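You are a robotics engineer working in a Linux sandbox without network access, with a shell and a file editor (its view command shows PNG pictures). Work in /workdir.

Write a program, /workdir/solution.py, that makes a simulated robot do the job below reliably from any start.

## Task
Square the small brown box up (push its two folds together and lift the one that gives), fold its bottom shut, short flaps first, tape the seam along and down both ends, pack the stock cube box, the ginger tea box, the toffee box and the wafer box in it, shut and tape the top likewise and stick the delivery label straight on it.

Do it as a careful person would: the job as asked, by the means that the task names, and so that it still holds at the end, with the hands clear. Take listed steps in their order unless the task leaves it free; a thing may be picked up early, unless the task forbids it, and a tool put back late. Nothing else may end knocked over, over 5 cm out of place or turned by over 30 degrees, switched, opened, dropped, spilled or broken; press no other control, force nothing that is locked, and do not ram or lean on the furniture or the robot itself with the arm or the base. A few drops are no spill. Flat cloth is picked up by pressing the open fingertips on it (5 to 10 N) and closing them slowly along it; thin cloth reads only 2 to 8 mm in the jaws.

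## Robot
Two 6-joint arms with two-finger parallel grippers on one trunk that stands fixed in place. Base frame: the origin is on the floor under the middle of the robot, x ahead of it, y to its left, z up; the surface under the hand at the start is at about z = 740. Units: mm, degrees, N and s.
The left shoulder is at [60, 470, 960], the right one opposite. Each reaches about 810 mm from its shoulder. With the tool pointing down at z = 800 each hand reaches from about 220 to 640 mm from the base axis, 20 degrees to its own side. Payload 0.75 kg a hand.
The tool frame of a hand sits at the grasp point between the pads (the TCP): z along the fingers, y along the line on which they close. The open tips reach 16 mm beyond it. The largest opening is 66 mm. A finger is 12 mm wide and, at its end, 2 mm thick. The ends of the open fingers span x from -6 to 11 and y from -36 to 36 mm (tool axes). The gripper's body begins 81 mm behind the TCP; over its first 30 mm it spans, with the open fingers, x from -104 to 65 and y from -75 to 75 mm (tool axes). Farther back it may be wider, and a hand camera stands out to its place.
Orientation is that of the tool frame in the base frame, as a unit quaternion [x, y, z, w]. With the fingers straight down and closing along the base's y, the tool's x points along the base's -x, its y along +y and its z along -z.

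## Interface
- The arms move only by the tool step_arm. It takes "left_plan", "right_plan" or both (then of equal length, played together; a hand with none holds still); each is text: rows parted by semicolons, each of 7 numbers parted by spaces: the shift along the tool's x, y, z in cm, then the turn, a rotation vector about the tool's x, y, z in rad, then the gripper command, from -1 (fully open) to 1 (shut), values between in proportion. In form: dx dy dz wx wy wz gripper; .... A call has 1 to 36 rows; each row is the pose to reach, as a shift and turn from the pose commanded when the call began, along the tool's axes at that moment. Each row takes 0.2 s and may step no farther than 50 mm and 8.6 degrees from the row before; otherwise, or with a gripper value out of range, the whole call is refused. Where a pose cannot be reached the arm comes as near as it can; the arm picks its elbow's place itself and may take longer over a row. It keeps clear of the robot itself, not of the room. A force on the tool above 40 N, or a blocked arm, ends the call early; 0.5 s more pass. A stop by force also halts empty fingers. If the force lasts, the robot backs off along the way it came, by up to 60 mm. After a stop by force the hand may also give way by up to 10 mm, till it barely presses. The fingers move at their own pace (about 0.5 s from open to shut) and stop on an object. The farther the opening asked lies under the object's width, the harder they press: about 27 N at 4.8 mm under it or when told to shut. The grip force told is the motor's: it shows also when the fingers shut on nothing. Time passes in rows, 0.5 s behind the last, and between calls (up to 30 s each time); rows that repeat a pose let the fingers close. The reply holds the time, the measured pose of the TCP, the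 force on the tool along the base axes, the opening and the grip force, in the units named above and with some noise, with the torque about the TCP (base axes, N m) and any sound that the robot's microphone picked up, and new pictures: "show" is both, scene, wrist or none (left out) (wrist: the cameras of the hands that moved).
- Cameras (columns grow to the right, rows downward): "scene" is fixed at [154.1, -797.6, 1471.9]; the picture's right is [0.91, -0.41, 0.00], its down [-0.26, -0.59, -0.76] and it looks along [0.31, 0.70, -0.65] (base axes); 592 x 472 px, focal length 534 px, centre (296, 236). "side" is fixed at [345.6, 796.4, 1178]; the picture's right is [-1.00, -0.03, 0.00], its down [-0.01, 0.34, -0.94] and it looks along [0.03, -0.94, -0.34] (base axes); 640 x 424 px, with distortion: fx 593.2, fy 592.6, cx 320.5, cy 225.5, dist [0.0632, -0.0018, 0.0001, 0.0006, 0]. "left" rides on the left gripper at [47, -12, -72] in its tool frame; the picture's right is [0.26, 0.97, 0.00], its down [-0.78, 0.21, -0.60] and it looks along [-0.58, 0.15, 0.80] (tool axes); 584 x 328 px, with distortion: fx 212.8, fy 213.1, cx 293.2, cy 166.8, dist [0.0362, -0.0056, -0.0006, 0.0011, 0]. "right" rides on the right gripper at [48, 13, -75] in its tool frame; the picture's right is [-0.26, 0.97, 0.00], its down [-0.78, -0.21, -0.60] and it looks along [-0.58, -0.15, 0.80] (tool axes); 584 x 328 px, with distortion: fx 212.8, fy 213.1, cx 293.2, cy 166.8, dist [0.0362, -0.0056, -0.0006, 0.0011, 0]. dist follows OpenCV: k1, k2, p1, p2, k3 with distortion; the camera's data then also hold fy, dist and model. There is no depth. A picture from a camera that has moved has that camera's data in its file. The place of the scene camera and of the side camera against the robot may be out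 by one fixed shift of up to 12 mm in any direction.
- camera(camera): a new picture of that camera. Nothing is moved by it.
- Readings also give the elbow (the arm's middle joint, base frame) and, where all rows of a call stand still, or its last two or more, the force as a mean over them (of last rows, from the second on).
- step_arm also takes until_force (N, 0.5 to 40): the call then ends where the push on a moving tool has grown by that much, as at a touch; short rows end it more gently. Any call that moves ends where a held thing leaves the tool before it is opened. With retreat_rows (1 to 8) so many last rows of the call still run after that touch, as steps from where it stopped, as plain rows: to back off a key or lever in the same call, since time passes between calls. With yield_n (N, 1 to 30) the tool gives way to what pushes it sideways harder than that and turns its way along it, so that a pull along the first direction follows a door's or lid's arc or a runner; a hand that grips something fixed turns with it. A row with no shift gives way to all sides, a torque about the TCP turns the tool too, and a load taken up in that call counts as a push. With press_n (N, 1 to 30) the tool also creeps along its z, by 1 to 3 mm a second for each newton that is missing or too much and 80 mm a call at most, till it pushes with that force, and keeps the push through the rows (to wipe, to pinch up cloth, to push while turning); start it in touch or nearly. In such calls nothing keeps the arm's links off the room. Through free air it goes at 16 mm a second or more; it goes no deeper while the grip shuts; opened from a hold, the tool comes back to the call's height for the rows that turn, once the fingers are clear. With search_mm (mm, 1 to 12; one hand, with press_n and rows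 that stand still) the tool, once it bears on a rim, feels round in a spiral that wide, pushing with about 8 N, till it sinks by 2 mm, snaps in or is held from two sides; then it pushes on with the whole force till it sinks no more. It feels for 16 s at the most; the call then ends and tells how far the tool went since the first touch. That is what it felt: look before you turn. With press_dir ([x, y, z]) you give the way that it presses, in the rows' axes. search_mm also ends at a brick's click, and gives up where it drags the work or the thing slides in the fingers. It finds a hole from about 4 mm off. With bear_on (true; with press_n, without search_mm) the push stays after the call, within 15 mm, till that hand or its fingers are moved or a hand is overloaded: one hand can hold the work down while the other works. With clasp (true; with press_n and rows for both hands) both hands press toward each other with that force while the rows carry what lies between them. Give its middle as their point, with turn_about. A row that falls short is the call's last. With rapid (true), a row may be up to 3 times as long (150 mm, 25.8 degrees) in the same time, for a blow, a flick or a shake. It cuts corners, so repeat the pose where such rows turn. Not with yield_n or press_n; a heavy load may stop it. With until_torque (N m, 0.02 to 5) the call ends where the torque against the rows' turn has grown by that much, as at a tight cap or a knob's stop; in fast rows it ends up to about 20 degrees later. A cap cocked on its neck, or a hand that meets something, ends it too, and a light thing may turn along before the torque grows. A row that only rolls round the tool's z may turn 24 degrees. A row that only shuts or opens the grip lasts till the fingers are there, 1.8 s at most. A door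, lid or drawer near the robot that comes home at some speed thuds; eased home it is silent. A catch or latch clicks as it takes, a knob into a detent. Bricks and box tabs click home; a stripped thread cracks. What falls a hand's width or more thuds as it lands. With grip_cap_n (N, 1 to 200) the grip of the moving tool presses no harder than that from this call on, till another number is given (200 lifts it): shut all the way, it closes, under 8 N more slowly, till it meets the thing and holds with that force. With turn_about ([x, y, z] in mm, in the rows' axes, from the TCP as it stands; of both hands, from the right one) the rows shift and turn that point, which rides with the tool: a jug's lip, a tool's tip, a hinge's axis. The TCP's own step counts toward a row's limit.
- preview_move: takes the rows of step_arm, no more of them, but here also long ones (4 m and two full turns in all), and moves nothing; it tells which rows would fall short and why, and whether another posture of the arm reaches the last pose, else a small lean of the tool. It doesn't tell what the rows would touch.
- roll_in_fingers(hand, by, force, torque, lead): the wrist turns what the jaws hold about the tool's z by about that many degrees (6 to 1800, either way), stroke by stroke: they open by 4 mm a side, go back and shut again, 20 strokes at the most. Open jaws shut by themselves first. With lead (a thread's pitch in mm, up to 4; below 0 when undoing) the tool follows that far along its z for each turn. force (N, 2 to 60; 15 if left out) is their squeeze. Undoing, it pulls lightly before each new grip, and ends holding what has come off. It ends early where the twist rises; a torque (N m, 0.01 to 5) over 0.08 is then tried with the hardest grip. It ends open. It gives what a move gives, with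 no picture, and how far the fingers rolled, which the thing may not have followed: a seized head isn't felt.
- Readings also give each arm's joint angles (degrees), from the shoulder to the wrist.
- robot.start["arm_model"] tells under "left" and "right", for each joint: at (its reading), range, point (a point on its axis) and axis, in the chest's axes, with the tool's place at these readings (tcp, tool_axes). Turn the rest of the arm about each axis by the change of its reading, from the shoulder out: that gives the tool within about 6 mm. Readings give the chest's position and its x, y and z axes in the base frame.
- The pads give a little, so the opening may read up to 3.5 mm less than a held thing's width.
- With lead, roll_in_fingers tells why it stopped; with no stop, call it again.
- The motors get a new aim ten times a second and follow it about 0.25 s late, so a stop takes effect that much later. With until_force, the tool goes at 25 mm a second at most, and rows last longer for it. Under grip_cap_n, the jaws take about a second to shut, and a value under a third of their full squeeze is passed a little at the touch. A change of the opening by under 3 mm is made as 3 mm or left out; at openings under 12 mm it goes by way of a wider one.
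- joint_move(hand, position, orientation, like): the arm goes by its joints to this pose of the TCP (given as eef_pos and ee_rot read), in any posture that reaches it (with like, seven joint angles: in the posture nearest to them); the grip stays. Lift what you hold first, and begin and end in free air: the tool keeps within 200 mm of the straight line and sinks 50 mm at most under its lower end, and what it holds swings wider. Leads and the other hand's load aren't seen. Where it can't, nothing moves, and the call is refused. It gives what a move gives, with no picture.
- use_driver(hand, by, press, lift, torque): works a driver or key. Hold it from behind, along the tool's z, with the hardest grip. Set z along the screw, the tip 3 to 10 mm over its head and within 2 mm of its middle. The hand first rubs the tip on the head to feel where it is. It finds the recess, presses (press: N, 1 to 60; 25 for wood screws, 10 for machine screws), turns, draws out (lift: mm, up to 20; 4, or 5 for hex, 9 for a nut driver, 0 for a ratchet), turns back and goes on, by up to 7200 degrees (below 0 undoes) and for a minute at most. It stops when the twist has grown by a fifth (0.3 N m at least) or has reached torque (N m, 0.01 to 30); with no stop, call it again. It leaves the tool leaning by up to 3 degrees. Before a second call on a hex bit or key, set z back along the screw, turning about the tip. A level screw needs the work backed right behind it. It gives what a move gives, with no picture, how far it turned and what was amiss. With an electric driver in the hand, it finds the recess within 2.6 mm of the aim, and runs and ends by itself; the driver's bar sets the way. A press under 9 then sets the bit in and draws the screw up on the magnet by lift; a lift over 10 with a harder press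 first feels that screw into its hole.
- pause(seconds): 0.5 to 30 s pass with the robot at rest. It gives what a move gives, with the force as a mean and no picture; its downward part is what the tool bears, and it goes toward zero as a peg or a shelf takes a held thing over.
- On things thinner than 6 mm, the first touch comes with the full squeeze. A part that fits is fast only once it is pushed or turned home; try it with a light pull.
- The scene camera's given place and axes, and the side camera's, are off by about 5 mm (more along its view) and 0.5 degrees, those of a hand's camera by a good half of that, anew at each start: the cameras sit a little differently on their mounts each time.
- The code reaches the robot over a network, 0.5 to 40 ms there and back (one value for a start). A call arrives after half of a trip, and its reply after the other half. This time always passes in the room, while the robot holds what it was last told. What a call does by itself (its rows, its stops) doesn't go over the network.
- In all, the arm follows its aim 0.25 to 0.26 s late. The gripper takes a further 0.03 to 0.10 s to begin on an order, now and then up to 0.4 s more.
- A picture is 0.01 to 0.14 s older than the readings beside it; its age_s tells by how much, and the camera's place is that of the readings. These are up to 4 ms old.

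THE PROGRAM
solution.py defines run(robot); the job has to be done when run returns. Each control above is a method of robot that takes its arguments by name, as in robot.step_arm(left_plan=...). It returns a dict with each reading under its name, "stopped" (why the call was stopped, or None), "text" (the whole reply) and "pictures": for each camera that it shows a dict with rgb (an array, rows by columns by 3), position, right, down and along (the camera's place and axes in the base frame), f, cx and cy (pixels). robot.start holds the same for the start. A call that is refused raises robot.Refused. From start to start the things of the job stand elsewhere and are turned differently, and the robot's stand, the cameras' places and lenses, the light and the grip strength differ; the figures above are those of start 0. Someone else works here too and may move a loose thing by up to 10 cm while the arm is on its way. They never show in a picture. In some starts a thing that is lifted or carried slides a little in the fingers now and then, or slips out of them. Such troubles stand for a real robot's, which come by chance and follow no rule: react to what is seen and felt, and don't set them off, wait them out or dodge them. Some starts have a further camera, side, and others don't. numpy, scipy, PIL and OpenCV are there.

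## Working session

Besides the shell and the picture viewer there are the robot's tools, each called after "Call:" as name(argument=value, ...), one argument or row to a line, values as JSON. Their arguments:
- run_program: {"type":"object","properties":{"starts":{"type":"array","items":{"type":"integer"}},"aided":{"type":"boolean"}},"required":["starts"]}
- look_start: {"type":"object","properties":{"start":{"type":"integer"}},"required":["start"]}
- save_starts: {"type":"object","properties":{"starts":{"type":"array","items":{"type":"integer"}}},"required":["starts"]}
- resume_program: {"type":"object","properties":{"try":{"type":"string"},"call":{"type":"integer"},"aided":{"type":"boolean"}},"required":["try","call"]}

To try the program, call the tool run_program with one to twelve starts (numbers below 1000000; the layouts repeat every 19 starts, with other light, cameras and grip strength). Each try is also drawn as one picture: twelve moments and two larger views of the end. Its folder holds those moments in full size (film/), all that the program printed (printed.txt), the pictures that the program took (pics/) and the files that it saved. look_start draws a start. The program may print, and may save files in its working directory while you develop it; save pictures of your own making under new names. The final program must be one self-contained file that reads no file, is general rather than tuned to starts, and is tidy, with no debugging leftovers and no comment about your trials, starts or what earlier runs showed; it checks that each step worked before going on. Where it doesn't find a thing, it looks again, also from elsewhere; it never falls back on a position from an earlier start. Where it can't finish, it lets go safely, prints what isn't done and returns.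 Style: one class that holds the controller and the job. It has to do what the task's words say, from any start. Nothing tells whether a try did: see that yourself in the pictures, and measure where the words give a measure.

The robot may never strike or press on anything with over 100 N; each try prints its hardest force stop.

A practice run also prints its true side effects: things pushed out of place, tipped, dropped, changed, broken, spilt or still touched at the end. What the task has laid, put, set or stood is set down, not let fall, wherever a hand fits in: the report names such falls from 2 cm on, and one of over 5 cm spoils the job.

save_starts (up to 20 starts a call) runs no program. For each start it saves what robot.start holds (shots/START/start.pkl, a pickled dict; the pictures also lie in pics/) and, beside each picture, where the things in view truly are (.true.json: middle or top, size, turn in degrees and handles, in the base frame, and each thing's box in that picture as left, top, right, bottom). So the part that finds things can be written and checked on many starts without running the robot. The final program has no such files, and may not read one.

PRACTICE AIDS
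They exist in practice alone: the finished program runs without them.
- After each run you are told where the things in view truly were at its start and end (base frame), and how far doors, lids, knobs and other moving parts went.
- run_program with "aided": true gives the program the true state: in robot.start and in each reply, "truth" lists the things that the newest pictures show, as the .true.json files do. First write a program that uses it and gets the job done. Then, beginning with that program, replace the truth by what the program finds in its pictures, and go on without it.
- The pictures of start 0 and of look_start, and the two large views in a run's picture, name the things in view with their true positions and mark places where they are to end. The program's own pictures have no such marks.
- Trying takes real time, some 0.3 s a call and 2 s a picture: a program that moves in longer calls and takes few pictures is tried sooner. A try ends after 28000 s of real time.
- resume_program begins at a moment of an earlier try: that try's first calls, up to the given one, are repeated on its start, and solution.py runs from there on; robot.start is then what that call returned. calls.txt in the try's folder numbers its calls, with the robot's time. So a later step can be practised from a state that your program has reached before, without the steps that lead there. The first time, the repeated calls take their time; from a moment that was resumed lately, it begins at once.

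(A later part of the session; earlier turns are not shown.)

Call:
run_program(
  starts=[209,210,211,212,213,214,215,216,217,218,219,220],
)

```text
start 209: the program ran to its end; ended at 1454 s after 549 calls; force stops 0; side effects: none; picture: runs/092_start209/film.png
truly, at the start (base frame, mm): small brown box middle [446.0, -216.0, 742.0], turned -52.0 degrees; stock cube box middle [340.0, 80.0, 755.0], turned -7.0 degrees; small brown box inside top [411.0, -243.0, 818.0], turned -52.0 degrees; ginger tea box middle [362.0, 188.0, 760.0], turned -79.0 degrees; toffee box middle [470.0, 8.0, 756.0], turned 137.0 degrees; wafer box middle [443.0, 196.0, 759.0], turned -95.0 degrees; delivery label middle [559.0, 233.0, 815.0], turned -60.0 degrees; small brown box left bottom flap middle [357.0, -240.0, 748.0], turned to 0.0 degrees (shut 90.0, open 0.0); small brown box front bottom flap middle [376.0, -270.0, 742.0], turned to 0.0 degrees (shut 90.0, open 0.0); small brown box left wall middle [425.0, -188.0, 748.0], turned to 2.0 degrees (shut 90.0, open 0.0); label feeder middle [582.0, 246.0, 777.0], turned -60.0 degrees; small brown box back bottom flap middle [468.0, -389.0, 751.0], turned to 0.0 degrees (shut 90.0, open 0.0); small brown box left top flap middle [492.0, -136.0, 748.0], turned to 0.0 degrees (shut 90.0, open 0.0); small brown box front top flap middle [516.0, -161.0, 742.0], turned to 0.0 degrees (shut 90.0, open 0.0); small brown box back wall middle [538.0, -334.0, 751.0], turned to 178.0 degrees (shut 90.0, open 0.0); small brown box back top flap middle [608.0, -280.0, 751.0], turned to 0.0 degrees (shut 90.0, open 0.0)
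truly, at the end (base frame, mm): small brown box middle [405.0, -47.0, 792.0], turned -37.0 degrees; stock cube box middle [341.0, -42.0, 762.0], turned -36.0 degrees; small brown box inside top [359.0, -108.0, 748.0], turned -37.0 degrees; ginger tea box middle [377.0, -174.0, 767.0], turned -34.0 degrees; toffee box middle [295.0, -108.0, 763.0], turned -36.0 degrees; wafer box middle [424.0, -106.0, 766.0], turned 145.0 degrees; delivery label middle [351.0, -109.0, 845.0], turned -127.0 degrees; small brown box back top flap middle [336.0, -140.0, 843.0], turned to 90.2 degrees (shut 90.0, open 0.0); red tape gun middle [488.0, -567.0, 769.0], turned 16.0 degrees; small brown box right top flap middle [419.0, -153.0, 839.0], turned to 90.0 degrees (shut 90.0, open 0.0); small brown box back wall middle [314.0, -170.0, 792.0], turned to 90.2 degrees (shut 90.0, open 0.0)
truly, parts that move: small brown box left bottom flap turns from 90 (shut) to 0 (open) degrees: 0 at the start, 0 to 129.5 on the way, 89.7 at the end; small brown box front bottom flap turns from 90 (shut) to 0 (open) degrees: 0 at the start, -1.5 to 90.3 on the way, 90 at the end; small brown box left wall turns from 90 (shut) to 0 (open) degrees: 2 at the start, 2 to 89.9 on the way, 89.8 at the end; small brown box back bottom flap turns from 90 (shut) to 0 (open) degrees: 0 at the start, -11.6 to 90.3 on the way, 90 at the end; small brown box left top flap turns from 90 (shut) to 0 (open) degrees: 0 at the start, 0 to 120.6 on the way, 90 at the end; small brown box front top flap turns from 90 (shut) to 0 (open) degrees: 0 at the start, -25.3 to 90.3 on the way, 90.3 at the end; small brown box back wall turns from 90 (shut) to 0 (open) degrees: 178 at the start, 90.1 to 178 on the way, 90.2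 at the end; small brown box back top flap turns from 90 (shut) to 0 (open) degrees: 0 at the start, -24.6 to 90.3 on the way, 90.2 at the end
Could not pack 4 of the goods: a move was stopped in row 7 (left hand): the held thing left the tool; the commanded pose is now the measured one.
Could not pack 4 of the goods: a move was stopped in row 7 (right hand): the held thing left the tool; the commanded pose is now the measured one.
Could not pack 4 of the goods: the wafer box has tipped over.
The box is packed, taped and labelled.

start 210: the program ran to its end; ended at 1969 s after 677 calls; force stops 0; side effects: none; picture: runs/092_start210/film.png
truly, at the start (base frame, mm): small brown box middle [368.0, -128.0, 742.0], turned -64.0 degrees; stock cube box middle [301.0, 81.0, 755.0], turned 11.0 degrees; small brown box inside top [327.0, -147.0, 818.0], turned -64.0 degrees; ginger tea box middle [289.0, 215.0, 760.0], turned 27.0 degrees; toffee box middle [429.0, 60.0, 756.0], turned 164.0 degrees; wafer box middle [425.0, 203.0, 759.0], turned 168.0 degrees; delivery label middle [573.0, 167.0, 815.0], turned -78.0 degrees; small brown box left wall middle [352.0, -96.0, 748.0], turned to 2.0 degrees (shut 90.0, open 0.0); small brown box left bottom flap middle [276.0, -133.0, 748.0], turned to 0.0 degrees (shut 90.0, open 0.0); small brown box front bottom flap middle [288.0, -166.0, 742.0], turned to 0.0 degrees (shut 90.0, open 0.0); small brown box left top flap middle [429.0, -60.0, 748.0], turned to 0.0 degrees (shut 90.0, open 0.0); small brown box front top flap middle [448.0, -90.0, 742.0], turned to 0.0 degrees (shut 90.0, open 0.0); small brown box back wall middle [432.0, -263.0, 751.0], turned to 178.0 degrees (shut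 90.0, open 0.0); small brown box back bottom flap middle [352.0, -302.0, 751.0], turned to 0.0 degrees (shut 90.0, open 0.0); small brown box back top flap middle [513.0, -225.0, 751.0], turned to 0.0 degrees (shut 90.0, open 0.0); small brown box right wall middle [448.0, -295.0, 744.0], turned to 2.0 degrees (shut 90.0, open 0.0)
truly, at the end (base frame, mm): small brown box middle [399.0, -46.0, 792.0], turned -33.0 degrees; stock cube box middle [334.0, -48.0, 762.0], turned 148.0 degrees; small brown box inside top [357.0, -110.0, 748.0], turned -33.0 degrees; ginger tea box middle [377.0, -178.0, 767.0], turned 151.0 degrees; toffee box middle [291.0, -115.0, 763.0], turned 147.0 degrees; wafer box middle [414.0, -103.0, 766.0], turned -34.0 degrees; delivery label middle [354.0, -111.0, 845.0], turned -124.0 degrees; red tape gun middle [443.0, -516.0, 769.0], turned 26.0 degrees; small brown box back top flap middle [336.0, -143.0, 843.0], turned to 90.2 degrees (shut 90.0, open 0.0); small brown box back wall middle [315.0, -175.0, 792.0], turned to 90.2 degrees (shut 90.0, open 0.0); small brown box right top flap middle [419.0, -151.0, 839.0], turned to 89.9 degrees (shut 90.0, open 0.0); small brown box right wall middle [451.0, -172.0, 792.0], turned to 89.8 degrees (shut 90.0, open 0.0)
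truly, parts that move: small brown box left wall turns from 90 (shut) to 0 (open) degrees: 2 at the start, 2 to 92.2 on the way, 89.8 at the end; small brown box left bottom flap turns from 90 (shut) to 0 (open) degrees: 0 at the start, 0 to 124.1 on the way, 89.7 at the end; small brown box front bottom flap turns from 90 (shut) to 0 (open) degrees: 0 at the start, -0.9 to 90.3 on the way, 90 at the end; small brown box left top flap turns from 90 (shut) to 0 (open) degrees: 0 at the start, 0 to 118.4 on the way, 89.9 at the end; small brown box front top flap turns from 90 (shut) to 0 (open) degrees: 0 at the start, -21.1 to 90.3 on the way, 90.3 at the end; small brown box back wall turns from 90 (shut) to 0 (open) degrees: 178 at the start, 87.8 to 178 on the way, 90.2 at the end; small brown box back bottom flap turns from 90 (shut) to 0 (open) degrees: 0 at the start, -9.9 to 90.3 on the way, 90 at the end; small brown box back top flap turns from 90 (shut) to 0 (open) degrees: 0 at the start, -24.4 to 90.3 on the way, 90.2 at the end
Could not shut and tape its bottom: a move is out of reach.
Could not shut and tape its bottom: a move is out of reach.
Could not let go: a move was stopped in row 9 (right hand): the arm was blocked; the commanded pose is now the measured one.
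The box is packed, taped and labelled.

start 211: the program ran to its end; ended at 1637 s after 612 calls; force stops 0; side effects: none; picture: runs/092_start211/film.png
truly, at the start (base frame, mm): small brown box middle [386.0, -202.0, 742.0], turned -112.0 degrees; stock cube box middle [398.0, -23.0, 755.0], turned -160.0 degrees; small brown box inside top [344.0, -186.0, 818.0], turned -112.0 degrees; ginger tea box middle [384.0, 144.0, 760.0], turned -175.0 degrees; toffee box middle [347.0, 271.0, 756.0], turned 96.0 degrees; wafer box middle [610.0, -57.0, 759.0], turned -71.0 degrees; delivery label middle [572.0, 94.0, 815.0], turned -84.0 degrees; small brown box left bottom flap middle [320.0, -138.0, 748.0], turned to 0.0 degrees (shut 90.0, open 0.0); small brown box back wall middle [330.0, -341.0, 751.0], turned to 178.0 degrees (shut 90.0, open 0.0); small brown box back bottom flap middle [247.0, -308.0, 751.0], turned to 0.0 degrees (shut 90.0, open 0.0); label feeder middle [598.0, 97.0, 777.0], turned -84.0 degrees; small brown box left wall middle [399.0, -170.0, 748.0], turned to 2.0 degrees (shut 90.0, open 0.0); small brown box front bottom flap middle [303.0, -169.0, 742.0], turned to 0.0 degrees (shut 90.0, open 0.0); small brown box back top flap middle [412.0, -374.0, 751.0], turned to 0.0 degrees (shut 90.0, open 0.0); small brown box front top flap middle [468.0, -235.0, 742.0], turned to 0.0 degrees (shut 90.0, open 0.0); small brown box left top flap middle [478.0, -201.0, 748.0], turned to 0.0 degrees (shut 90.0, open 0.0)
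truly, at the end (base frame, mm): small brown box middle [403.0, -47.0, 792.0], turned -35.0 degrees; stock cube box middle [341.0, -48.0, 762.0], turned 145.0 degrees; small brown box inside top [358.0, -110.0, 748.0], turned -35.0 degrees; ginger tea box middle [424.0, -104.0, 767.0], turned 147.0 degrees; toffee box middle [296.0, -112.0, 763.0], turned -34.0 degrees; wafer box middle [379.0, -175.0, 765.0], turned -37.0 degrees; delivery label middle [359.0, -107.0, 845.0], turned -126.0 degrees; red tape gun middle [413.0, -602.0, 769.0], turned 2.0 degrees; small brown box back top flap middle [336.0, -142.0, 843.0], turned to 90.2 degrees (shut 90.0, open 0.0); small brown box back wall middle [314.0, -173.0, 792.0], turned to 90.3 degrees (shut 90.0, open 0.0); small brown box right top flap middle [419.0, -153.0, 839.0], turned to 90.0 degrees (shut 90.0, open 0.0); small brown box right wall middle [450.0, -175.0, 792.0], turned to 89.7 degrees (shut 90.0, open 0.0)
truly, parts that move: small brown box left bottom flap turns from 90 (shut) to 0 (open) degrees: 0 at the start, 0 to 123.8 on the way, 89.7 at the end; small brown box back wall turns from 90 (shut) to 0 (open) degrees: 178 at the start, 89.4 to 178 on the way, 90.3 at the end; small brown box back bottom flap turns from 90 (shut) to 0 (open) degrees: 0 at the start, -8.9 to 90.3 on the way, 90 at the end; small brown box left wall turns from 90 (shut) to 0 (open) degrees: 2 at the start, 2 to 90.6 on the way, 89.7 at the end; small brown box front bottom flap turns from 90 (shut) to 0 (open) degrees: 0 at the start, -1.4 to 90.3 on the way, 90 at the end; small brown box back top flap turns from 90 (shut) to 0 (open) degrees: 0 at the start, -25.1 to 90.3 on the way, 90.2 at the end; small brown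 box front top flap turns from 90 (shut) to 0 (open) degrees: 0 at the start, -22.9 to 90.3 on the way, 90.3 at the end; small brown box left top flap turns from 90 (shut) to 0 (open) degrees: 0 at the start, 0 to 115.7 on the way, 90 at the end
Could not pack 4 of the goods: the wafer box has tipped over.
Could not pack 4 of the goods: a move was stopped in row 6 (right hand): the held thing left the tool; the commanded pose is now the measured one.
Could not pack 4 of the goods: the wafer box has tipped over.
The box is packed, taped and labelled.

start 212: the program ran to its end; ended at 1361 s after 473 calls; force stops 0; side effects: none; picture: runs/092_start212/film.png
truly, at the start (base frame, mm): small brown box middle [356.0, -117.0, 742.0], turned -97.0 degrees; stock cube box middle [529.0, 57.0, 755.0], turned 93.0 degrees; small brown box inside top [312.0, -111.0, 818.0], turned -97.0 degrees; ginger tea box middle [285.0, 196.0, 760.0], turned 4.0 degrees; toffee box middle [396.0, 128.0, 756.0], turned -12.0 degrees; wafer box middle [391.0, 269.0, 759.0], turned -67.0 degrees; delivery label middle [520.0, 202.0, 815.0], turned -76.0 degrees; label feeder middle [545.0, 208.0, 777.0], turned -76.0 degrees; small brown box left bottom flap middle [277.0, -71.0, 748.0], turned to 0.0 degrees (shut 90.0, open 0.0); small brown box front bottom flap middle [268.0, -106.0, 742.0], turned to 0.0 degrees (shut 90.0, open 0.0); small brown box left wall middle [361.0, -82.0, 748.0], turned to 2.0 degrees (shut 90.0, open 0.0); small brown box back bottom flap middle [249.0, -254.0, 751.0], turned to 0.0 degrees (shut 90.0, open 0.0); small brown box left top flap middle [445.0, -93.0, 748.0], turned to 0.0 degrees (shut 90.0, open 0.0); small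 brown box back wall middle [337.0, -266.0, 751.0], turned to 178.0 degrees (shut 90.0, open 0.0); small brown box front top flap middle [444.0, -128.0, 742.0], turned to 0.0 degrees (shut 90.0, open 0.0); small brown box right bottom flap middle [248.0, -290.0, 744.0], turned to -0.0 degrees (shut 90.0, open 0.0)
truly, at the end (base frame, mm): small brown box middle [398.0, -63.0, 792.0], turned -33.0 degrees; stock cube box middle [333.0, -63.0, 762.0], turned 148.0 degrees; small brown box inside top [357.0, -128.0, 748.0], turned -33.0 degrees; ginger tea box middle [378.0, -195.0, 767.0], turned 151.0 degrees; toffee box middle [291.0, -135.0, 763.0], turned -33.0 degrees; wafer box middle [417.0, -123.0, 766.0], turned -33.0 degrees; delivery label middle [352.0, -132.0, 845.0], turned -123.0 degrees; red tape gun middle [418.0, -508.0, 769.0], turned 19.0 degrees; small brown box back top flap middle [336.0, -160.0, 843.0], turned to 90.2 degrees (shut 90.0, open 0.0); small brown box back wall middle [315.0, -192.0, 792.0], turned to 90.2 degrees (shut 90.0, open 0.0); small brown box right top flap middle [419.0, -168.0, 839.0], turned to 90.0 degrees (shut 90.0, open 0.0); small brown box right wall middle [451.0, -188.0, 792.0], turned to 89.8 degrees (shut 90.0, open 0.0); small brown box front top flap middle [378.0, -95.0, 843.0], turned to 90.3 degrees (shut 90.0, open 0.0); small brown box left top flap middle [295.0, -88.0, 839.0], turned to 90.0 degrees (shut 90.0, open 0.0)
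truly, parts that move: small brown box left bottom flap turns from 90 (shut) to 0 (open) degrees: 0 at the start, 0 to 120.8 on the way, 89.7 at the end; small brown box front bottom flap turns from 90 (shut) to 0 (open) degrees: 0 at the start, -1.5 to 90.3 on the way, 90 at the end; small brown box left wall turns from 90 (shut) to 0 (open) degrees: 2 at the start, 2 to 92.5 on the way, 89.8 at the end; small brown box back bottom flap turns from 90 (shut) to 0 (open) degrees: 0 at the start, -10.6 to 90.3 on the way, 90 at the end; small brown box left top flap turns from 90 (shut) to 0 (open) degrees: 0 at the start, 0 to 119.4 on the way, 90 at the end; small brown box back wall turns from 90 (shut) to 0 (open) degrees: 178 at the start, 87.5 to 178 on the way, 90.2 at the end; small brown box front top flap turns from 90 (shut) to 0 (open) degrees: 0 at the start, -23.6 to 90.3 on the way, 90.3 at the end; small brown box right bottom flap turns from 90 (shut) to 0 (open) degrees: -0 at the start, -0 to 119.5 on the way, 89.7 at the end
The box is packed, taped and labelled.

start 213: the program ran to its end; ended at 1461 s after 515 calls; force stops 0; side effects: none; picture: runs/092_start213/film.png
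truly, at the start (base frame, mm): small brown box middle [401.0, -155.0, 742.0], turned -88.0 degrees; stock cube box middle [257.0, 144.0, 755.0], turned -22.0 degrees; small brown box inside top [356.0, -157.0, 818.0], turned -88.0 degrees; ginger tea box middle [259.0, 260.0, 760.0], turned 14.0 degrees; toffee box middle [431.0, 61.0, 756.0], turned 32.0 degrees; wafer box middle [412.0, 203.0, 759.0], turned -18.0 degrees; delivery label middle [546.0, 126.0, 815.0], turned -71.0 degrees; small brown box left wall middle [399.0, -120.0, 748.0], turned to 2.0 degrees (shut 90.0, open 0.0); small brown box left bottom flap middle [314.0, -124.0, 748.0], turned to 0.0 degrees (shut 90.0, open 0.0); small brown box front bottom flap middle [312.0, -159.0, 742.0], turned to 0.0 degrees (shut 90.0, open 0.0); small brown box back wall middle [407.0, -305.0, 751.0], turned to 178.0 degrees (shut 90.0, open 0.0); small brown box back bottom flap middle [318.0, -309.0, 751.0], turned to 0.0 degrees (shut 90.0, open 0.0); small brown box left top flap middle [484.0, -117.0, 748.0], turned to 0.0 degrees (shut 90.0, open 0.0); small brown box front top flap middle [490.0, -152.0, 742.0], turned to 0.0 degrees (shut 90.0, open 0.0); small brown box right wall middle [408.0, -341.0, 744.0], turned to 2.0 degrees (shut 90.0, open 0.0); small brown box back top flap middle [496.0, -302.0, 751.0], turned to 0.0 degrees (shut 90.0, open 0.0)
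truly, at the end (base frame, mm): small brown box middle [379.0, -55.0, 792.0], turned -35.0 degrees; stock cube box middle [319.0, -54.0, 762.0], turned 143.0 degrees; small brown box inside top [335.0, -118.0, 748.0], turned -35.0 degrees; ginger tea box middle [403.0, -112.0, 767.0], turned -38.0 degrees; toffee box middle [275.0, -123.0, 763.0], turned 144.0 degrees; wafer box middle [358.0, -181.0, 766.0], turned 143.0 degrees; delivery label middle [335.0, -114.0, 845.0], turned -125.0 degrees; red tape gun middle [420.0, -494.0, 769.0], turned 0.0 degrees; small brown box back top flap middle [314.0, -150.0, 843.0], turned to 90.2 degrees (shut 90.0, open 0.0); small brown box right top flap middle [396.0, -160.0, 839.0], turned to 90.0 degrees (shut 90.0, open 0.0); small brown box back wall middle [292.0, -181.0, 792.0], turned to 90.4 degrees (shut 90.0, open 0.0); small brown box right wall middle [427.0, -182.0, 792.0], turned to 89.6 degrees (shut 90.0, open 0.0); small brown box front top flap middle [358.0, -86.0, 843.0], turned to 90.3 degrees (shut 90.0, open 0.0)
truly, parts that move: small brown box left wall turns from 90 (shut) to 0 (open) degrees: 2 at the start, 2 to 91 on the way, 89.6 at the end; small brown box left bottom flap turns from 90 (shut) to 0 (open) degrees: 0 at the start, 0 to 121.1 on the way, 89.7 at the end; small brown box front bottom flap turns from 90 (shut) to 0 (open) degrees: 0 at the start, -1.5 to 90.3 on the way, 90 at the end; small brown box back wall turns from 90 (shut) to 0 (open) degrees: 178 at the start, 89 to 178 on the way, 90.4 at the end; small brown box back bottom flap turns from 90 (shut) to 0 (open) degrees: 0 at the start, -10.9 to 90.3 on the way, 90 at the end; small brown box left top flap turns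 from 90 (shut) to 0 (open) degrees: 0 at the start, 0 to 117.5 on the way, 90 at the end; small brown box front top flap turns from 90 (shut) to 0 (open) degrees: 0 at the start, -18.7 to 90.3 on the way, 90.3 at the end; small brown box right wall turns from 90 (shut) to 0 (open) degrees: 2 at the start, 2 to 91 on the way, 89.6 at the end
Could not find the things: a move was stopped in row 20 (left hand): the arm was blocked; the commanded pose is now the measured one.
The box is packed, taped and labelled.

start 214: the program ran to its end; ended at 1618 s after 586 calls; force stops 0; side effects: none; picture: runs/092_start214/film.png
truly, at the start (base frame, mm): small brown box middle [322.0, -156.0, 742.0], turned -75.0 degrees; stock cube box middle [264.0, 54.0, 755.0], turned -14.0 degrees; small brown box inside top [279.0, -168.0, 818.0], turned -75.0 degrees; ginger tea box middle [252.0, 188.0, 760.0], turned -7.0 degrees; toffee box middle [401.0, 119.0, 756.0], turned 4.0 degrees; wafer box middle [391.0, 267.0, 759.0], turned -93.0 degrees; delivery label middle [526.0, 86.0, 815.0], turned -72.0 degrees; small brown box back wall middle [361.0, -300.0, 751.0], turned to 178.0 degrees (shut 90.0, open 0.0); small brown box left wall middle [313.0, -122.0, 748.0], turned to 2.0 degrees (shut 90.0, open 0.0); small brown box back top flap middle [447.0, -277.0, 751.0], turned to 0.0 degrees (shut 90.0, open 0.0); small brown box front top flap middle [408.0, -132.0, 742.0], turned to 0.0 degrees (shut 90.0, open 0.0); small brown box left top flap middle [395.0, -100.0, 748.0], turned to 0.0 degrees (shut 90.0, open 0.0); small brown box right wall middle [371.0, -334.0, 744.0], turned to 2.0 degrees (shut 90.0, open 0.0); small brown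 box back bottom flap middle [276.0, -324.0, 751.0], turned to 0.0 degrees (shut 90.0, open 0.0); small brown box front bottom flap middle [236.0, -179.0, 742.0], turned to 0.0 degrees (shut 90.0, open 0.0); small brown box left bottom flap middle [231.0, -144.0, 748.0], turned to 0.0 degrees (shut 90.0, open 0.0)
truly, at the end (base frame, mm): small brown box middle [386.0, -65.0, 792.0], turned -35.0 degrees; stock cube box middle [325.0, -64.0, 762.0], turned -35.0 degrees; small brown box inside top [342.0, -128.0, 748.0], turned -35.0 degrees; ginger tea box middle [412.0, -120.0, 767.0], turned 143.0 degrees; toffee box middle [275.0, -132.0, 763.0], turned -33.0 degrees; wafer box middle [365.0, -194.0, 766.0], turned -39.0 degrees; delivery label middle [340.0, -127.0, 845.0], turned -125.0 degrees; red tape gun middle [369.0, -543.0, 769.0], turned -2.0 degrees; small brown box back top flap middle [321.0, -160.0, 843.0], turned to 90.2 degrees (shut 90.0, open 0.0); small brown box right top flap middle [403.0, -170.0, 839.0], turned to 89.9 degrees (shut 90.0, open 0.0); small brown box back wall middle [299.0, -191.0, 792.0], turned to 90.4 degrees (shut 90.0, open 0.0); small brown box right wall middle [434.0, -192.0, 792.0], turned to 89.6 degrees (shut 90.0, open 0.0); small brown box front top flap middle [364.0, -96.0, 843.0], turned to 90.2 degrees (shut 90.0, open 0.0); small brown box left top flap middle [282.0, -86.0, 839.0], turned to 89.9 degrees (shut 90.0, open 0.0)
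truly, parts that move: small brown box back wall turns from 90 (shut) to 0 (open) degrees: 178 at the start, 86 to 178 on the way, 90.4 at the end; small brown box left wall turns from 90 (shut) to 0 (open) degrees: 2 at the start, 2 to 94 on the way, 89.6 at the end; small brown box back top flap turns from 90 (shut) to 0 (open) degrees: 0 at the start, -24.4 to 90.3 on the way, 90.2 at the end; small brown box front top flap turns from 90 (shut) to 0 (open) degrees: 0 at the start, -21.8 to 90.3 on the way, 90.2 at the end; small brown box left top flap turns from 90 (shut) to 0 (open) degrees: 0 at the start, 0 to 116.8 on the way, 89.9 at the end; small brown box right wall turns from 90 (shut) to 0 (open) degrees: 2 at the start, 2 to 94 on the way, 89.6 at the end; small brown box back bottom flap turns from 90 (shut) to 0 (open) degrees: 0 at the start, -7.2 to 90.3 on the way, 90 at the end; small brown box front bottom flap turns from 90 (shut) to 0 (open) degrees: 0 at the start, -0.5 to 90.3 on the way, 90 at the end
Could not shut and tape its bottom: the long flap has jammed on a short one.
Could not shut and tape the top: the long flap has jammed on a short one.
The box is packed, taped and labelled.

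start 215: the program ran to its end; ended at 1752 s after 651 calls; force stops 0; side effects: none; picture: runs/092_start215/film.png
truly, at the start (base frame, mm): small brown box middle [356.0, -196.0, 742.0], turned -115.0 degrees; stock cube box middle [252.0, 14.0, 755.0], turned 0.0 degrees; small brown box inside top [316.0, -177.0, 818.0], turned -115.0 degrees; ginger tea box middle [346.0, 242.0, 760.0], turned 15.0 degrees; toffee box middle [355.0, -10.0, 756.0], turned -8.0 degrees; wafer box middle [325.0, 135.0, 759.0], turned 126.0 degrees; delivery label middle [493.0, 44.0, 815.0], turned -73.0 degrees; label feeder middle [518.0, 51.0, 777.0], turned -73.0 degrees; small brown box left bottom flap middle [294.0, -128.0, 748.0], turned to 0.0 degrees (shut 90.0, open 0.0); small brown box left wall middle [371.0, -164.0, 748.0], turned to 2.0 degrees (shut 90.0, open 0.0); small brown box front bottom flap middle [276.0, -159.0, 742.0], turned to 0.0 degrees (shut 90.0, open 0.0); small brown box back wall middle [293.0, -332.0, 751.0], turned to 178.0 degrees (shut 90.0, open 0.0); small brown box left top flap middle [448.0, -200.0, 748.0], turned to 0.0 degrees (shut 90.0, open 0.0); small brown box front top flap middle [437.0, -234.0, 742.0], turned to 0.0 degrees (shut 90.0, open 0.0); small brown box back top flap middle [374.0, -370.0, 751.0], turned to 0.0 degrees (shut 90.0, open 0.0); small brown box back bottom flap middle [213.0, -295.0, 751.0], turned to 0.0 degrees (shut 90.0, open 0.0)
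truly, at the end (base frame, mm): small brown box middle [298.0, -160.0, 792.0], turned 5.0 degrees; stock cube box middle [249.0, -199.0, 762.0], turned 5.0 degrees; small brown box inside top [305.0, -236.0, 748.0], turned 5.0 degrees; ginger tea box middle [368.0, -274.0, 767.0], turned -172.0 degrees; toffee box middle [256.0, -284.0, 763.0], turned 5.0 degrees; wafer box middle [354.0, -193.0, 766.0], turned -173.0 degrees; delivery label middle [304.0, -216.0, 845.0], turned -85.0 degrees; small brown box back top flap middle [309.0, -275.0, 843.0], turned to 90.2 degrees (shut 90.0, open 0.0); small brown box back wall middle [313.0, -313.0, 792.0], turned to 90.5 degrees (shut 90.0, open 0.0); small brown box left top flap middle [232.0, -243.0, 839.0], turned to 89.9 degrees (shut 90.0, open 0.0); small brown box right top flap middle [379.0, -230.0, 839.0], turned to 89.9 degrees (shut 90.0, open 0.0); small brown box front top flap middle [301.0, -198.0, 843.0], turned to 90.2 degrees (shut 90.0, open 0.0); red tape gun middle [402.0, -574.0, 769.0], turned 27.0 degrees; small brown box left wall middle [194.0, -247.0, 792.0], turned to 89.5 degrees (shut 90.0, open 0.0); small brown box back bottom flap middle [309.0, -275.0, 742.0], turned to 90.0 degrees (shut 90.0, open 0.0); small brown box right wall middle [417.0, -226.0, 792.0], turned to 89.5 degrees (shut 90.0, open 0.0)
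truly, parts that move: small brown box left bottom flap turns from 90 (shut) to 0 (open) degrees: 0 at the start, 0 to 120 on the way, 89.7 at the end; small brown box left wall turns from 90 (shut) to 0 (open) degrees: 2 at the start, 2 to 90.6 on the way, 89.5 at the end; small brown box front bottom flap turns from 90 (shut) to 0 (open) degrees: 0 at the start, -1.4 to 90.3 on the way, 90 at the end; small brown box back wall turns from 90 (shut) to 0 (open) degrees: 178 at the start, 89.4 to 178 on the way, 90.5 at the end; small brown box left top flap turns from 90 (shut) to 0 (open) degrees: 0 at the start, 0 to 116 on the way, 89.9 at the end; small brown box front top flap turns from 90 (shut) to 0 (open) degrees: 0 at the start, -19.4 to 90.3 on the way, 90.2 at the end; small brown box back top flap turns from 90 (shut) to 0 (open) degrees: 0 at the start, -23.3 to 90.3 on the way, 90.2 at the end; small brown box back bottom flap turns from 90 (shut) to 0 (open) degrees: 0 at the start, -9.4 to 90.3 on the way, 90 at the end
Could not shut and tape its bottom: a move was stopped in row 5 (right hand): the held thing left the tool; the commanded pose is now the measured one.
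Could not pack 3 of the goods: a move was stopped in row 6 (right hand): the held thing left the tool; the commanded pose is now the measured one.
The box is packed, taped and labelled.

start 216: the program ran to its end; ended at 1389 s after 500 calls; force stops 0; side effects: none; picture: runs/092_start216/film.png
truly, at the start (base frame, mm): small brown box middle [319.0, -153.0, 742.0], turned -80.0 degrees; stock cube box middle [330.0, 60.0, 755.0], turned -93.0 degrees; small brown box inside top [275.0, -161.0, 818.0], turned -80.0 degrees; ginger tea box middle [304.0, 259.0, 760.0], turned 74.0 degrees; toffee box middle [448.0, 64.0, 756.0], turned -40.0 degrees; wafer box middle [456.0, 219.0, 759.0], turned 21.0 degrees; delivery label middle [598.0, 136.0, 815.0], turned -113.0 degrees; small brown box back wall middle [346.0, -300.0, 751.0], turned to 178.0 degrees (shut 90.0, open 0.0); small brown box back top flap middle [433.0, -285.0, 751.0], turned to 0.0 degrees (shut 90.0, open 0.0); small brown box left wall middle [313.0, -118.0, 748.0], turned to 2.0 degrees (shut 90.0, open 0.0); small brown box front top flap middle [407.0, -137.0, 742.0], turned to 0.0 degrees (shut 90.0, open 0.0); small brown box left top flap middle [397.0, -103.0, 748.0], turned to 0.0 degrees (shut 90.0, open 0.0); small brown box right wall middle [352.0, -335.0, 744.0], turned to 2.0 degrees (shut 90.0, open 0.0); small brown box back bottom flap middle [258.0, -316.0, 751.0], turned to 0.0 degrees (shut 90.0, open 0.0); small brown box right top flap middle [436.0, -320.0, 744.0], turned to -0.0 degrees (shut 90.0, open 0.0); small brown box front bottom flap middle [232.0, -169.0, 742.0], turned to 0.0 degrees (shut 90.0, open 0.0)
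truly, at the end (base frame, mm): small brown box middle [404.0, -60.0, 792.0], turned -31.0 degrees; stock cube box middle [334.0, -64.0, 762.0], turned -31.0 degrees; small brown box inside top [364.0, -126.0, 748.0], turned -31.0 degrees; ginger tea box middle [389.0, -193.0, 767.0], turned 153.0 degrees; toffee box middle [301.0, -138.0, 763.0], turned 149.0 degrees; wafer box middle [429.0, -122.0, 766.0], turned 150.0 degrees; delivery label middle [367.0, -123.0, 846.0], turned -122.0 degrees; small brown box back top flap middle [345.0, -160.0, 843.0], turned to 90.2 degrees (shut 90.0, open 0.0); red tape gun middle [510.0, -479.0, 769.0], turned 20.0 degrees; small brown box back wall middle [326.0, -193.0, 792.0], turned to 90.5 degrees (shut 90.0, open 0.0); small brown box right top flap middle [428.0, -165.0, 839.0], turned to 90.0 degrees (shut 90.0, open 0.0); small brown box right wall middle [461.0, -184.0, 792.0], turned to 89.5 degrees (shut 90.0, open 0.0); small brown box left top flap middle [301.0, -89.0, 839.0], turned to 90.0 degrees (shut 90.0, open 0.0); small brown box front top flap middle [384.0, -93.0, 843.0], turned to 90.3 degrees (shut 90.0, open 0.0)
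truly, parts that move: small brown box back wall turns from 90 (shut) to 0 (open) degrees: 178 at the start, 83.6 to 178 on the way, 90.5 at the end; small brown box back top flap turns from 90 (shut) to 0 (open) degrees: 0 at the start, -25.8 to 90.3 on the way, 90.2 at the end; small brown box left wall turns from 90 (shut) to 0 (open) degrees: 2 at the start, 2 to 96.4 on the way, 89.5 at the end; small brown box front top flap turns from 90 (shut) to 0 (open) degrees: 0 at the start, -24 to 90.3 on the way, 90.3 at the end; small brown box left top flap turns from 90 (shut) to 0 (open) degrees: 0 at the start, 0 to 124.4 on the way, 90 at the end; small brown box right wall turns from 90 (shut) to 0 (open) degrees: 2 at the start, 2 to 96.4 on the way, 89.5 at the end; small brown box back bottom flap turns from 90 (shut) to 0 (open) degrees: 0 at the start, -9.2 to 90.3 on the way, 90 at the end; small brown box right top flap turns from 90 (shut) to 0 (open) degrees: -0 at the start, -0 to 121.4 on the way, 90 at the end
The box is packed, taped and labelled.

start 217: the program ran to its end; ended at 1407 s after 510 calls; force stops 0; side effects: none; picture: runs/092_start217/film.png
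truly, at the start (base frame, mm): small brown box middle [414.0, -150.0, 742.0], turned -74.0 degrees; stock cube box middle [296.0, 34.0, 755.0], turned 15.0 degrees; small brown box inside top [371.0, -163.0, 818.0], turned -74.0 degrees; ginger tea box middle [241.0, 159.0, 760.0], turned -3.0 degrees; toffee box middle [415.0, 35.0, 756.0], turned -84.0 degrees; wafer box middle [404.0, 218.0, 759.0], turned 154.0 degrees; delivery label middle [540.0, 58.0, 815.0], turned -55.0 degrees; small brown box back bottom flap middle [371.0, -319.0, 751.0], turned to 0.0 degrees (shut 90.0, open 0.0); small brown box front bottom flap middle [328.0, -175.0, 742.0], turned to 0.0 degrees (shut 90.0, open 0.0); small brown box left bottom flap middle [322.0, -140.0, 748.0], turned to 0.0 degrees (shut 90.0, open 0.0); small brown box back wall middle [456.0, -294.0, 751.0], turned to 178.0 degrees (shut 90.0, open 0.0); small brown box left wall middle [404.0, -116.0, 748.0], turned to 2.0 degrees (shut 90.0, open 0.0); small brown box right bottom flap middle [384.0, -352.0, 744.0], turned to -0.0 degrees (shut 90.0, open 0.0); small brown box right wall middle [466.0, -328.0, 744.0], turned to 2.0 degrees (shut 90.0, open 0.0); small brown box back top flap middle [541.0, -269.0, 751.0], turned to 0.0 degrees (shut 90.0, open 0.0); small brown box left top flap middle [485.0, -93.0, 748.0], turned to 0.0 degrees (shut 90.0, open 0.0)
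truly, at the end (base frame, mm): small brown box middle [310.0, -143.0, 792.0], turned -2.0 degrees; stock cube box middle [254.0, -179.0, 762.0], turned 177.0 degrees; ginger tea box middle [362.0, -266.0, 767.0], turned -180.0 degrees; toffee box middle [256.0, -260.0, 763.0], turned 177.0 degrees; wafer box middle [360.0, -184.0, 766.0], turned -179.0 degrees; delivery label middle [301.0, -208.0, 845.0], turned -91.0 degrees; small brown box back top flap middle [305.0, -259.0, 843.0], turned to 90.2 degrees (shut 90.0, open 0.0); small brown box back wall middle [304.0, -297.0, 792.0], turned to 90.2 degrees (shut 90.0, open 0.0); small brown box right top flap middle [380.0, -223.0, 839.0], turned to 90.0 degrees (shut 90.0, open 0.0); small brown box left top flap middle [233.0, -217.0, 839.0], turned to 90.0 degrees (shut 90.0, open 0.0); small brown box front top flap middle [308.0, -181.0, 843.0], turned to 90.3 degrees (shut 90.0, open 0.0); red tape gun middle [445.0, -520.0, 769.0], turned -4.0 degrees; small brown box right wall middle [419.0, -224.0, 792.0], turned to 89.8 degrees (shut 90.0, open 0.0); small brown box left wall middle [195.0, -216.0, 792.0], turned to 89.8 degrees (shut 90.0, open 0.0); small brown box back bottom flap middle [305.0, -259.0, 742.0], turned to 90.0 degrees (shut 90.0, open 0.0); small brown box right bottom flap middle [380.0, -223.0, 745.0], turned to 89.7 degrees (shut 90.0, open 0.0)
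truly, parts that move: small brown box back bottom flap turns from 90 (shut) to 0 (open) degrees: 0 at the start, -7.4 to 90.3 on the way, 90 at the end; small brown box front bottom flap turns from 90 (shut) to 0 (open) degrees: 0 at the start, -0.4 to 90.3 on the way, 90 at the end; small brown box left bottom flap turns from 90 (shut) to 0 (open) degrees: 0 at the start, 0 to 127.1 on the way, 89.7 at the end; small brown box back wall turns from 90 (shut) to 0 (open) degrees: 178 at the start, 88.3 to 178 on the way, 90.2 at the end; small brown box left wall turns from 90 (shut) to 0 (open) degrees: 2 at the start, 2 to 91.7 on the way, 89.8 at the end; small brown box right bottom flap turns from 90 (shut) to 0 (open) degrees: -0 at the start, -0 to 128.8 on the way, 89.7 at the end; small brown box right wall turns from 90 (shut) to 0 (open) degrees: 2 at the start, 2 to 91.7 on the way, 89.8 at the end; small brown box back top flap turns from 90 (shut) to 0 (open) degrees: 0 at the start, -24.7 to 90.3 on the way, 90.2 at the end
The box is packed, taped and labelled.

start 218: the program ran to its end; ended at 1396 s after 500 calls; force stops 0; side effects: none; picture: runs/092_start218/film.png
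truly, at the start (base frame, mm): small brown box middle [405.0, -105.0, 742.0], turned -84.0 degrees; stock cube box middle [408.0, 68.0, 755.0], turned 171.0 degrees; small brown box inside top [360.0, -110.0, 818.0], turned -84.0 degrees; ginger tea box middle [328.0, 271.0, 760.0], turned 85.0 degrees; toffee box middle [442.0, 170.0, 756.0], turned 96.0 degrees; wafer box middle [589.0, 260.0, 759.0], turned -172.0 degrees; delivery label middle [610.0, 132.0, 815.0], turned -111.0 degrees; small brown box left bottom flap middle [316.0, -79.0, 748.0], turned to 0.0 degrees (shut 90.0, open 0.0); small brown box front bottom flap middle [316.0, -114.0, 742.0], turned to 0.0 degrees (shut 90.0, open 0.0); small brown box left wall middle [401.0, -70.0, 748.0], turned to 2.0 degrees (shut 90.0, open 0.0); small brown box left top flap middle [485.0, -61.0, 748.0], turned to 0.0 degrees (shut 90.0, open 0.0); small brown box back bottom flap middle [332.0, -264.0, 751.0], turned to 0.0 degrees (shut 90.0, open 0.0); small brown box front top flap middle [493.0, -96.0, 742.0], turned to 0.0 degrees (shut 90.0, open 0.0); small brown box back wall middle [420.0, -254.0, 751.0], turned to 178.0 degrees (shut 90.0, open 0.0); small brown box right bottom flap middle [339.0, -298.0, 744.0], turned to -0.0 degrees (shut 90.0, open 0.0); label feeder middle [634.0, 123.0, 777.0], turned -111.0 degrees
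truly, at the end (base frame, mm): small brown box middle [396.0, -58.0, 792.0], turned -33.0 degrees; stock cube box middle [336.0, -58.0, 762.0], turned -35.0 degrees; small brown box inside top [355.0, -123.0, 748.0], turned -33.0 degrees; ginger tea box middle [424.0, -112.0, 767.0], turned 143.0 degrees; toffee box middle [291.0, -131.0, 763.0], turned -32.0 degrees; wafer box middle [376.0, -182.0, 766.0], turned 148.0 degrees; delivery label middle [355.0, -119.0, 845.0], turned -124.0 degrees; small brown box back top flap middle [334.0, -155.0, 843.0], turned to 90.2 degrees (shut 90.0, open 0.0); small brown box back wall middle [313.0, -187.0, 792.0], turned to 90.2 degrees (shut 90.0, open 0.0); small brown box right top flap middle [416.0, -163.0, 839.0], turned to 89.9 degrees (shut 90.0, open 0.0); small brown box right wall middle [448.0, -184.0, 792.0], turned to 89.8 degrees (shut 90.0, open 0.0); red tape gun middle [567.0, -412.0, 769.0], turned 18.0 degrees; small brown box front top flap middle [376.0, -90.0, 843.0], turned to 90.2 degrees (shut 90.0, open 0.0); small brown box left top flap middle [293.0, -83.0, 839.0], turned to 89.9 degrees (shut 90.0, open 0.0)
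truly, parts that move: small brown box left bottom flap turns from 90 (shut) to 0 (open) degrees: 0 at the start, 0 to 124 on the way, 89.7 at the end; small brown box front bottom flap turns from 90 (shut) to 0 (open) degrees: 0 at the start, -1.5 to 90.3 on the way, 90 at the end; small brown box left wall turns from 90 (shut) to 0 (open) degrees: 2 at the start, 2 to 92.4 on the way, 89.8 at the end; small brown box left top flap turns from 90 (shut) to 0 (open) degrees: 0 at the start, 0 to 112.7 on the way, 89.9 at the end; small brown box back bottom flap turns from 90 (shut) to 0 (open) degrees: 0 at the start, -11.2 to 90.3 on the way, 90 at the end; small brown box front top flap turns from 90 (shut) to 0 (open) degrees: 0 at the start, -23.4 to 90.3 on the way, 90.2 at the end; small brown box back wall turns from 90 (shut) to 0 (open) degrees: 178 at the start, 87.6 to 178 on the way, 90.2 at the end; small brown box right bottom flap turns from 90 (shut) to 0 (open) degrees: -0 at the start, -0 to 119.9 on the way, 89.7 at the end
Could not pack 3 of the goods: a move was stopped in row 8 (right hand): the held thing left the tool; the commanded pose is now the measured one.
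The box is packed, taped and labelled.

start 219: the program ran to its end; ended at 1404 s after 510 calls; force stops 0; side effects: none; picture: runs/092_start219/film.png
truly, at the start (base frame, mm): small brown box middle [375.0, -153.0, 742.0], turned -73.0 degrees; stock cube box middle [352.0, 87.0, 755.0], turned -107.0 degrees; small brown box inside top [332.0, -166.0, 818.0], turned -73.0 degrees; ginger tea box middle [336.0, 238.0, 760.0], turned -14.0 degrees; toffee box middle [447.0, 103.0, 756.0], turned 51.0 degrees; wafer box middle [561.0, -25.0, 759.0], turned -152.0 degrees; delivery label middle [570.0, 118.0, 815.0], turned -63.0 degrees; small brown box back top flap middle [503.0, -272.0, 751.0], turned to 0.0 degrees (shut 90.0, open 0.0); small brown box right top flap middle [509.0, -306.0, 744.0], turned to -0.0 degrees (shut 90.0, open 0.0); small brown box back wall middle [418.0, -297.0, 751.0], turned to 178.0 degrees (shut 90.0, open 0.0); small brown box right wall middle [428.0, -331.0, 744.0], turned to 2.0 degrees (shut 90.0, open 0.0); red tape gun middle [423.0, -497.0, 769.0], turned 3.0 degrees; small brown box right bottom flap middle [346.0, -355.0, 744.0], turned to -0.0 degrees (shut 90.0, open 0.0); small brown box back bottom flap middle [333.0, -322.0, 751.0], turned to 0.0 degrees (shut 90.0, open 0.0); small brown box front top flap middle [460.0, -128.0, 742.0], turned to 0.0 degrees (shut 90.0, open 0.0); leaflet middle [741.0, -193.0, 873.0], turned -90.0 degrees
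truly, at the end (base frame, mm): small brown box middle [401.0, -53.0, 792.0], turned -35.0 degrees; stock cube box middle [341.0, -51.0, 762.0], turned -37.0 degrees; small brown box inside top [358.0, -116.0, 748.0], turned -35.0 degrees; ginger tea box middle [430.0, -109.0, 767.0], turned -38.0 degrees; toffee box middle [294.0, -120.0, 763.0], turned -34.0 degrees; wafer box middle [381.0, -176.0, 766.0], turned 144.0 degrees; delivery label middle [356.0, -112.0, 845.0], turned -125.0 degrees; red tape gun middle [425.0, -500.0, 769.0], turned 1.0 degrees; small brown box back top flap middle [336.0, -148.0, 843.0], turned to 90.2 degrees (shut 90.0, open 0.0); small brown box back wall middle [314.0, -179.0, 792.0], turned to 90.2 degrees (shut 90.0, open 0.0); small brown box right top flap middle [418.0, -158.0, 839.0], turned to 90.0 degrees (shut 90.0, open 0.0); small brown box right wall middle [449.0, -180.0, 792.0], turned to 89.8 degrees (shut 90.0, open 0.0)
truly, parts that move: small brown box back top flap turns from 90 (shut) to 0 (open) degrees: 0 at the start, -24.8 to 90.3 on the way, 90.2 at the end; small brown box right top flap turns from 90 (shut) to 0 (open) degrees: -0 at the start, -0 to 123.1 on the way, 90 at the end; small brown box back wall turns from 90 (shut) to 0 (open) degrees: 178 at the start, 90.1 to 178 on the way, 90.2 at the end; small brown box right wall turns from 90 (shut) to 0 (open) degrees: 2 at the start, 2 to 89.9 on the way, 89.8 at the end; small brown box right bottom flap turns from 90 (shut) to 0 (open) degrees: -0 at the start, -0 to 122.8 on the way, 89.7 at the end; small brown box back bottom flap turns from 90 (shut) to 0 (open) degrees: 0 at the start, -11 to 90.3 on the way, 90 at the end; small brown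 box front top flap turns from 90 (shut) to 0 (open) degrees: 0 at the start, -24.6 to 90.3 on the way, 90.3 at the end; small brown box front bottom flap turns from 90 (shut) to 0 (open) degrees: 0 at the start, -1.4 to 90.3 on the way, 90 at the end
Could not pack 2 of the goods: the right hand cannot get at its work.
The box is packed, taped and labelled.

start 220: the program ran to its end; ended at 1426 s after 528 calls; force stops 0; side effects: none; picture: runs/092_start220/film.png
truly, at the start (base frame, mm): small brown box middle [399.0, -94.0, 742.0], turned -107.0 degrees; stock cube box middle [231.0, 85.0, 755.0], turned 1.0 degrees; small brown box inside top [356.0, -81.0, 818.0], turned -107.0 degrees; ginger tea box middle [359.0, 99.0, 760.0], turned 164.0 degrees; toffee box middle [330.0, 294.0, 756.0], turned -62.0 degrees; wafer box middle [295.0, 193.0, 759.0], turned -5.0 degrees; delivery label middle [482.0, 155.0, 815.0], turned -61.0 degrees; label feeder middle [505.0, 167.0, 777.0], turned -61.0 degrees; small brown box left bottom flap middle [328.0, -35.0, 748.0], turned to 0.0 degrees (shut 90.0, open 0.0); small brown box front bottom flap middle [314.0, -68.0, 742.0], turned to 0.0 degrees (shut 90.0, open 0.0); small brown box left wall middle [409.0, -61.0, 748.0], turned to 2.0 degrees (shut 90.0, open 0.0); small brown box back bottom flap middle [270.0, -211.0, 751.0], turned to 0.0 degrees (shut 90.0, open 0.0); small brown box back wall middle [355.0, -237.0, 751.0], turned to 178.0 degrees (shut 90.0, open 0.0); small brown box left top flap middle [491.0, -86.0, 748.0], turned to 0.0 degrees (shut 90.0, open 0.0); small brown box front top flap middle [484.0, -120.0, 742.0], turned to 0.0 degrees (shut 90.0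, open 0.0); small brown box right bottom flap middle [263.0, -246.0, 744.0], turned to -0.0 degrees (shut 90.0, open 0.0)
truly, at the end (base frame, mm): small brown box middle [398.0, -43.0, 792.0], turned -35.0 degrees; stock cube box middle [341.0, -46.0, 762.0], turned 145.0 degrees; small brown box inside top [354.0, -106.0, 748.0], turned -35.0 degrees; ginger tea box middle [425.0, -97.0, 767.0], turned -35.0 degrees; toffee box middle [292.0, -113.0, 763.0], turned 144.0 degrees; wafer box middle [377.0, -167.0, 766.0], turned 144.0 degrees; delivery label middle [353.0, -107.0, 845.0], turned -126.0 degrees; red tape gun middle [388.0, -499.0, 769.0], turned 1.0 degrees; small brown box back top flap middle [332.0, -138.0, 843.0], turned to 90.2 degrees (shut 90.0, open 0.0); small brown box right top flap middle [415.0, -148.0, 839.0], turned to 89.9 degrees (shut 90.0, open 0.0); small brown box back wall middle [311.0, -169.0, 792.0], turned to 90.2 degrees (shut 90.0, open 0.0); small brown box right wall middle [446.0, -170.0, 792.0], turned to 89.8 degrees (shut 90.0, open 0.0)
truly, parts that move: small brown box left bottom flap turns from 90 (shut) to 0 (open) degrees: 0 at the start, 0 to 121.1 on the way, 89.7 at the end; small brown box front bottom flap turns from 90 (shut) to 0 (open) degrees: 0 at the start, -1 to 90.3 on the way, 90 at the end; small brown box left wall turns from 90 (shut) to 0 (open) degrees: 2 at the start, 2 to 90.8 on the way, 89.8 at the end; small brown box back bottom flap turns from 90 (shut) to 0 (open) degrees: 0 at the start, -10.6 to 90.3 on the way, 90 at the end; small brown box back wall turns from 90 (shut) to 0 (open) degrees: 178 at the start, 89.2 to 178 on the way, 90.2 at the end; small brown box left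 top flap turns from 90 (shut) to 0 (open) degrees: 0 at the start, 0 to 116.3 on the way, 89.9 at the end; small brown box front top flap turns from 90 (shut) to 0 (open) degrees: 0 at the start, -19.6 to 90.3 on the way, 90.3 at the end; small brown box right bottom flap turns from 90 (shut) to 0 (open) degrees: -0 at the start, -0 to 124.5 on the way, 89.7 at the end
Could not pack 2 of the goods: a move was stopped in row 6 (left hand): the held thing left the tool; the commanded pose is now the measured one.
The box is packed, taped and labelled.
```

```bash
cd /workdir; ls runs/092_start210 runs/092_start210/film | head -40; ls runs/092_start210/pics | wc -l; grep -n -i "stopped\|blocked" runs/092_start210/calls.txt | cut -c1-260 | head -20; echo; grep -n -i "stopped\|blocked" runs/092_start213/calls.txt | cut -c1-260 | head; head -12 runs/092_start213/calls.txt | cut -c1-200
```

```text
runs/092_start210:
calls.txt
film
film.png
pics
printed.txt
solution.py

runs/092_start210/film:
00_0s.png
01_50s.png
02_135s.png
03_211s.png
04_306s.png
05_436s.png
06_681s.png
07_939s.png
08_1168s.png
09_1364s.png
10_1684s.png
11_1969s.png
268

1 2.4 s step_arm
2 4.3 s step_arm
3 5.2 s step_arm
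4 5.3 s camera
5 5.4 s camera
6 7.1 s step_arm
7 7.1 s camera
8 7.3 s camera
9 9.9 s step_arm
10 17.8 s step_arm
11 17.8 s camera
12 20.5 s step_arm
```

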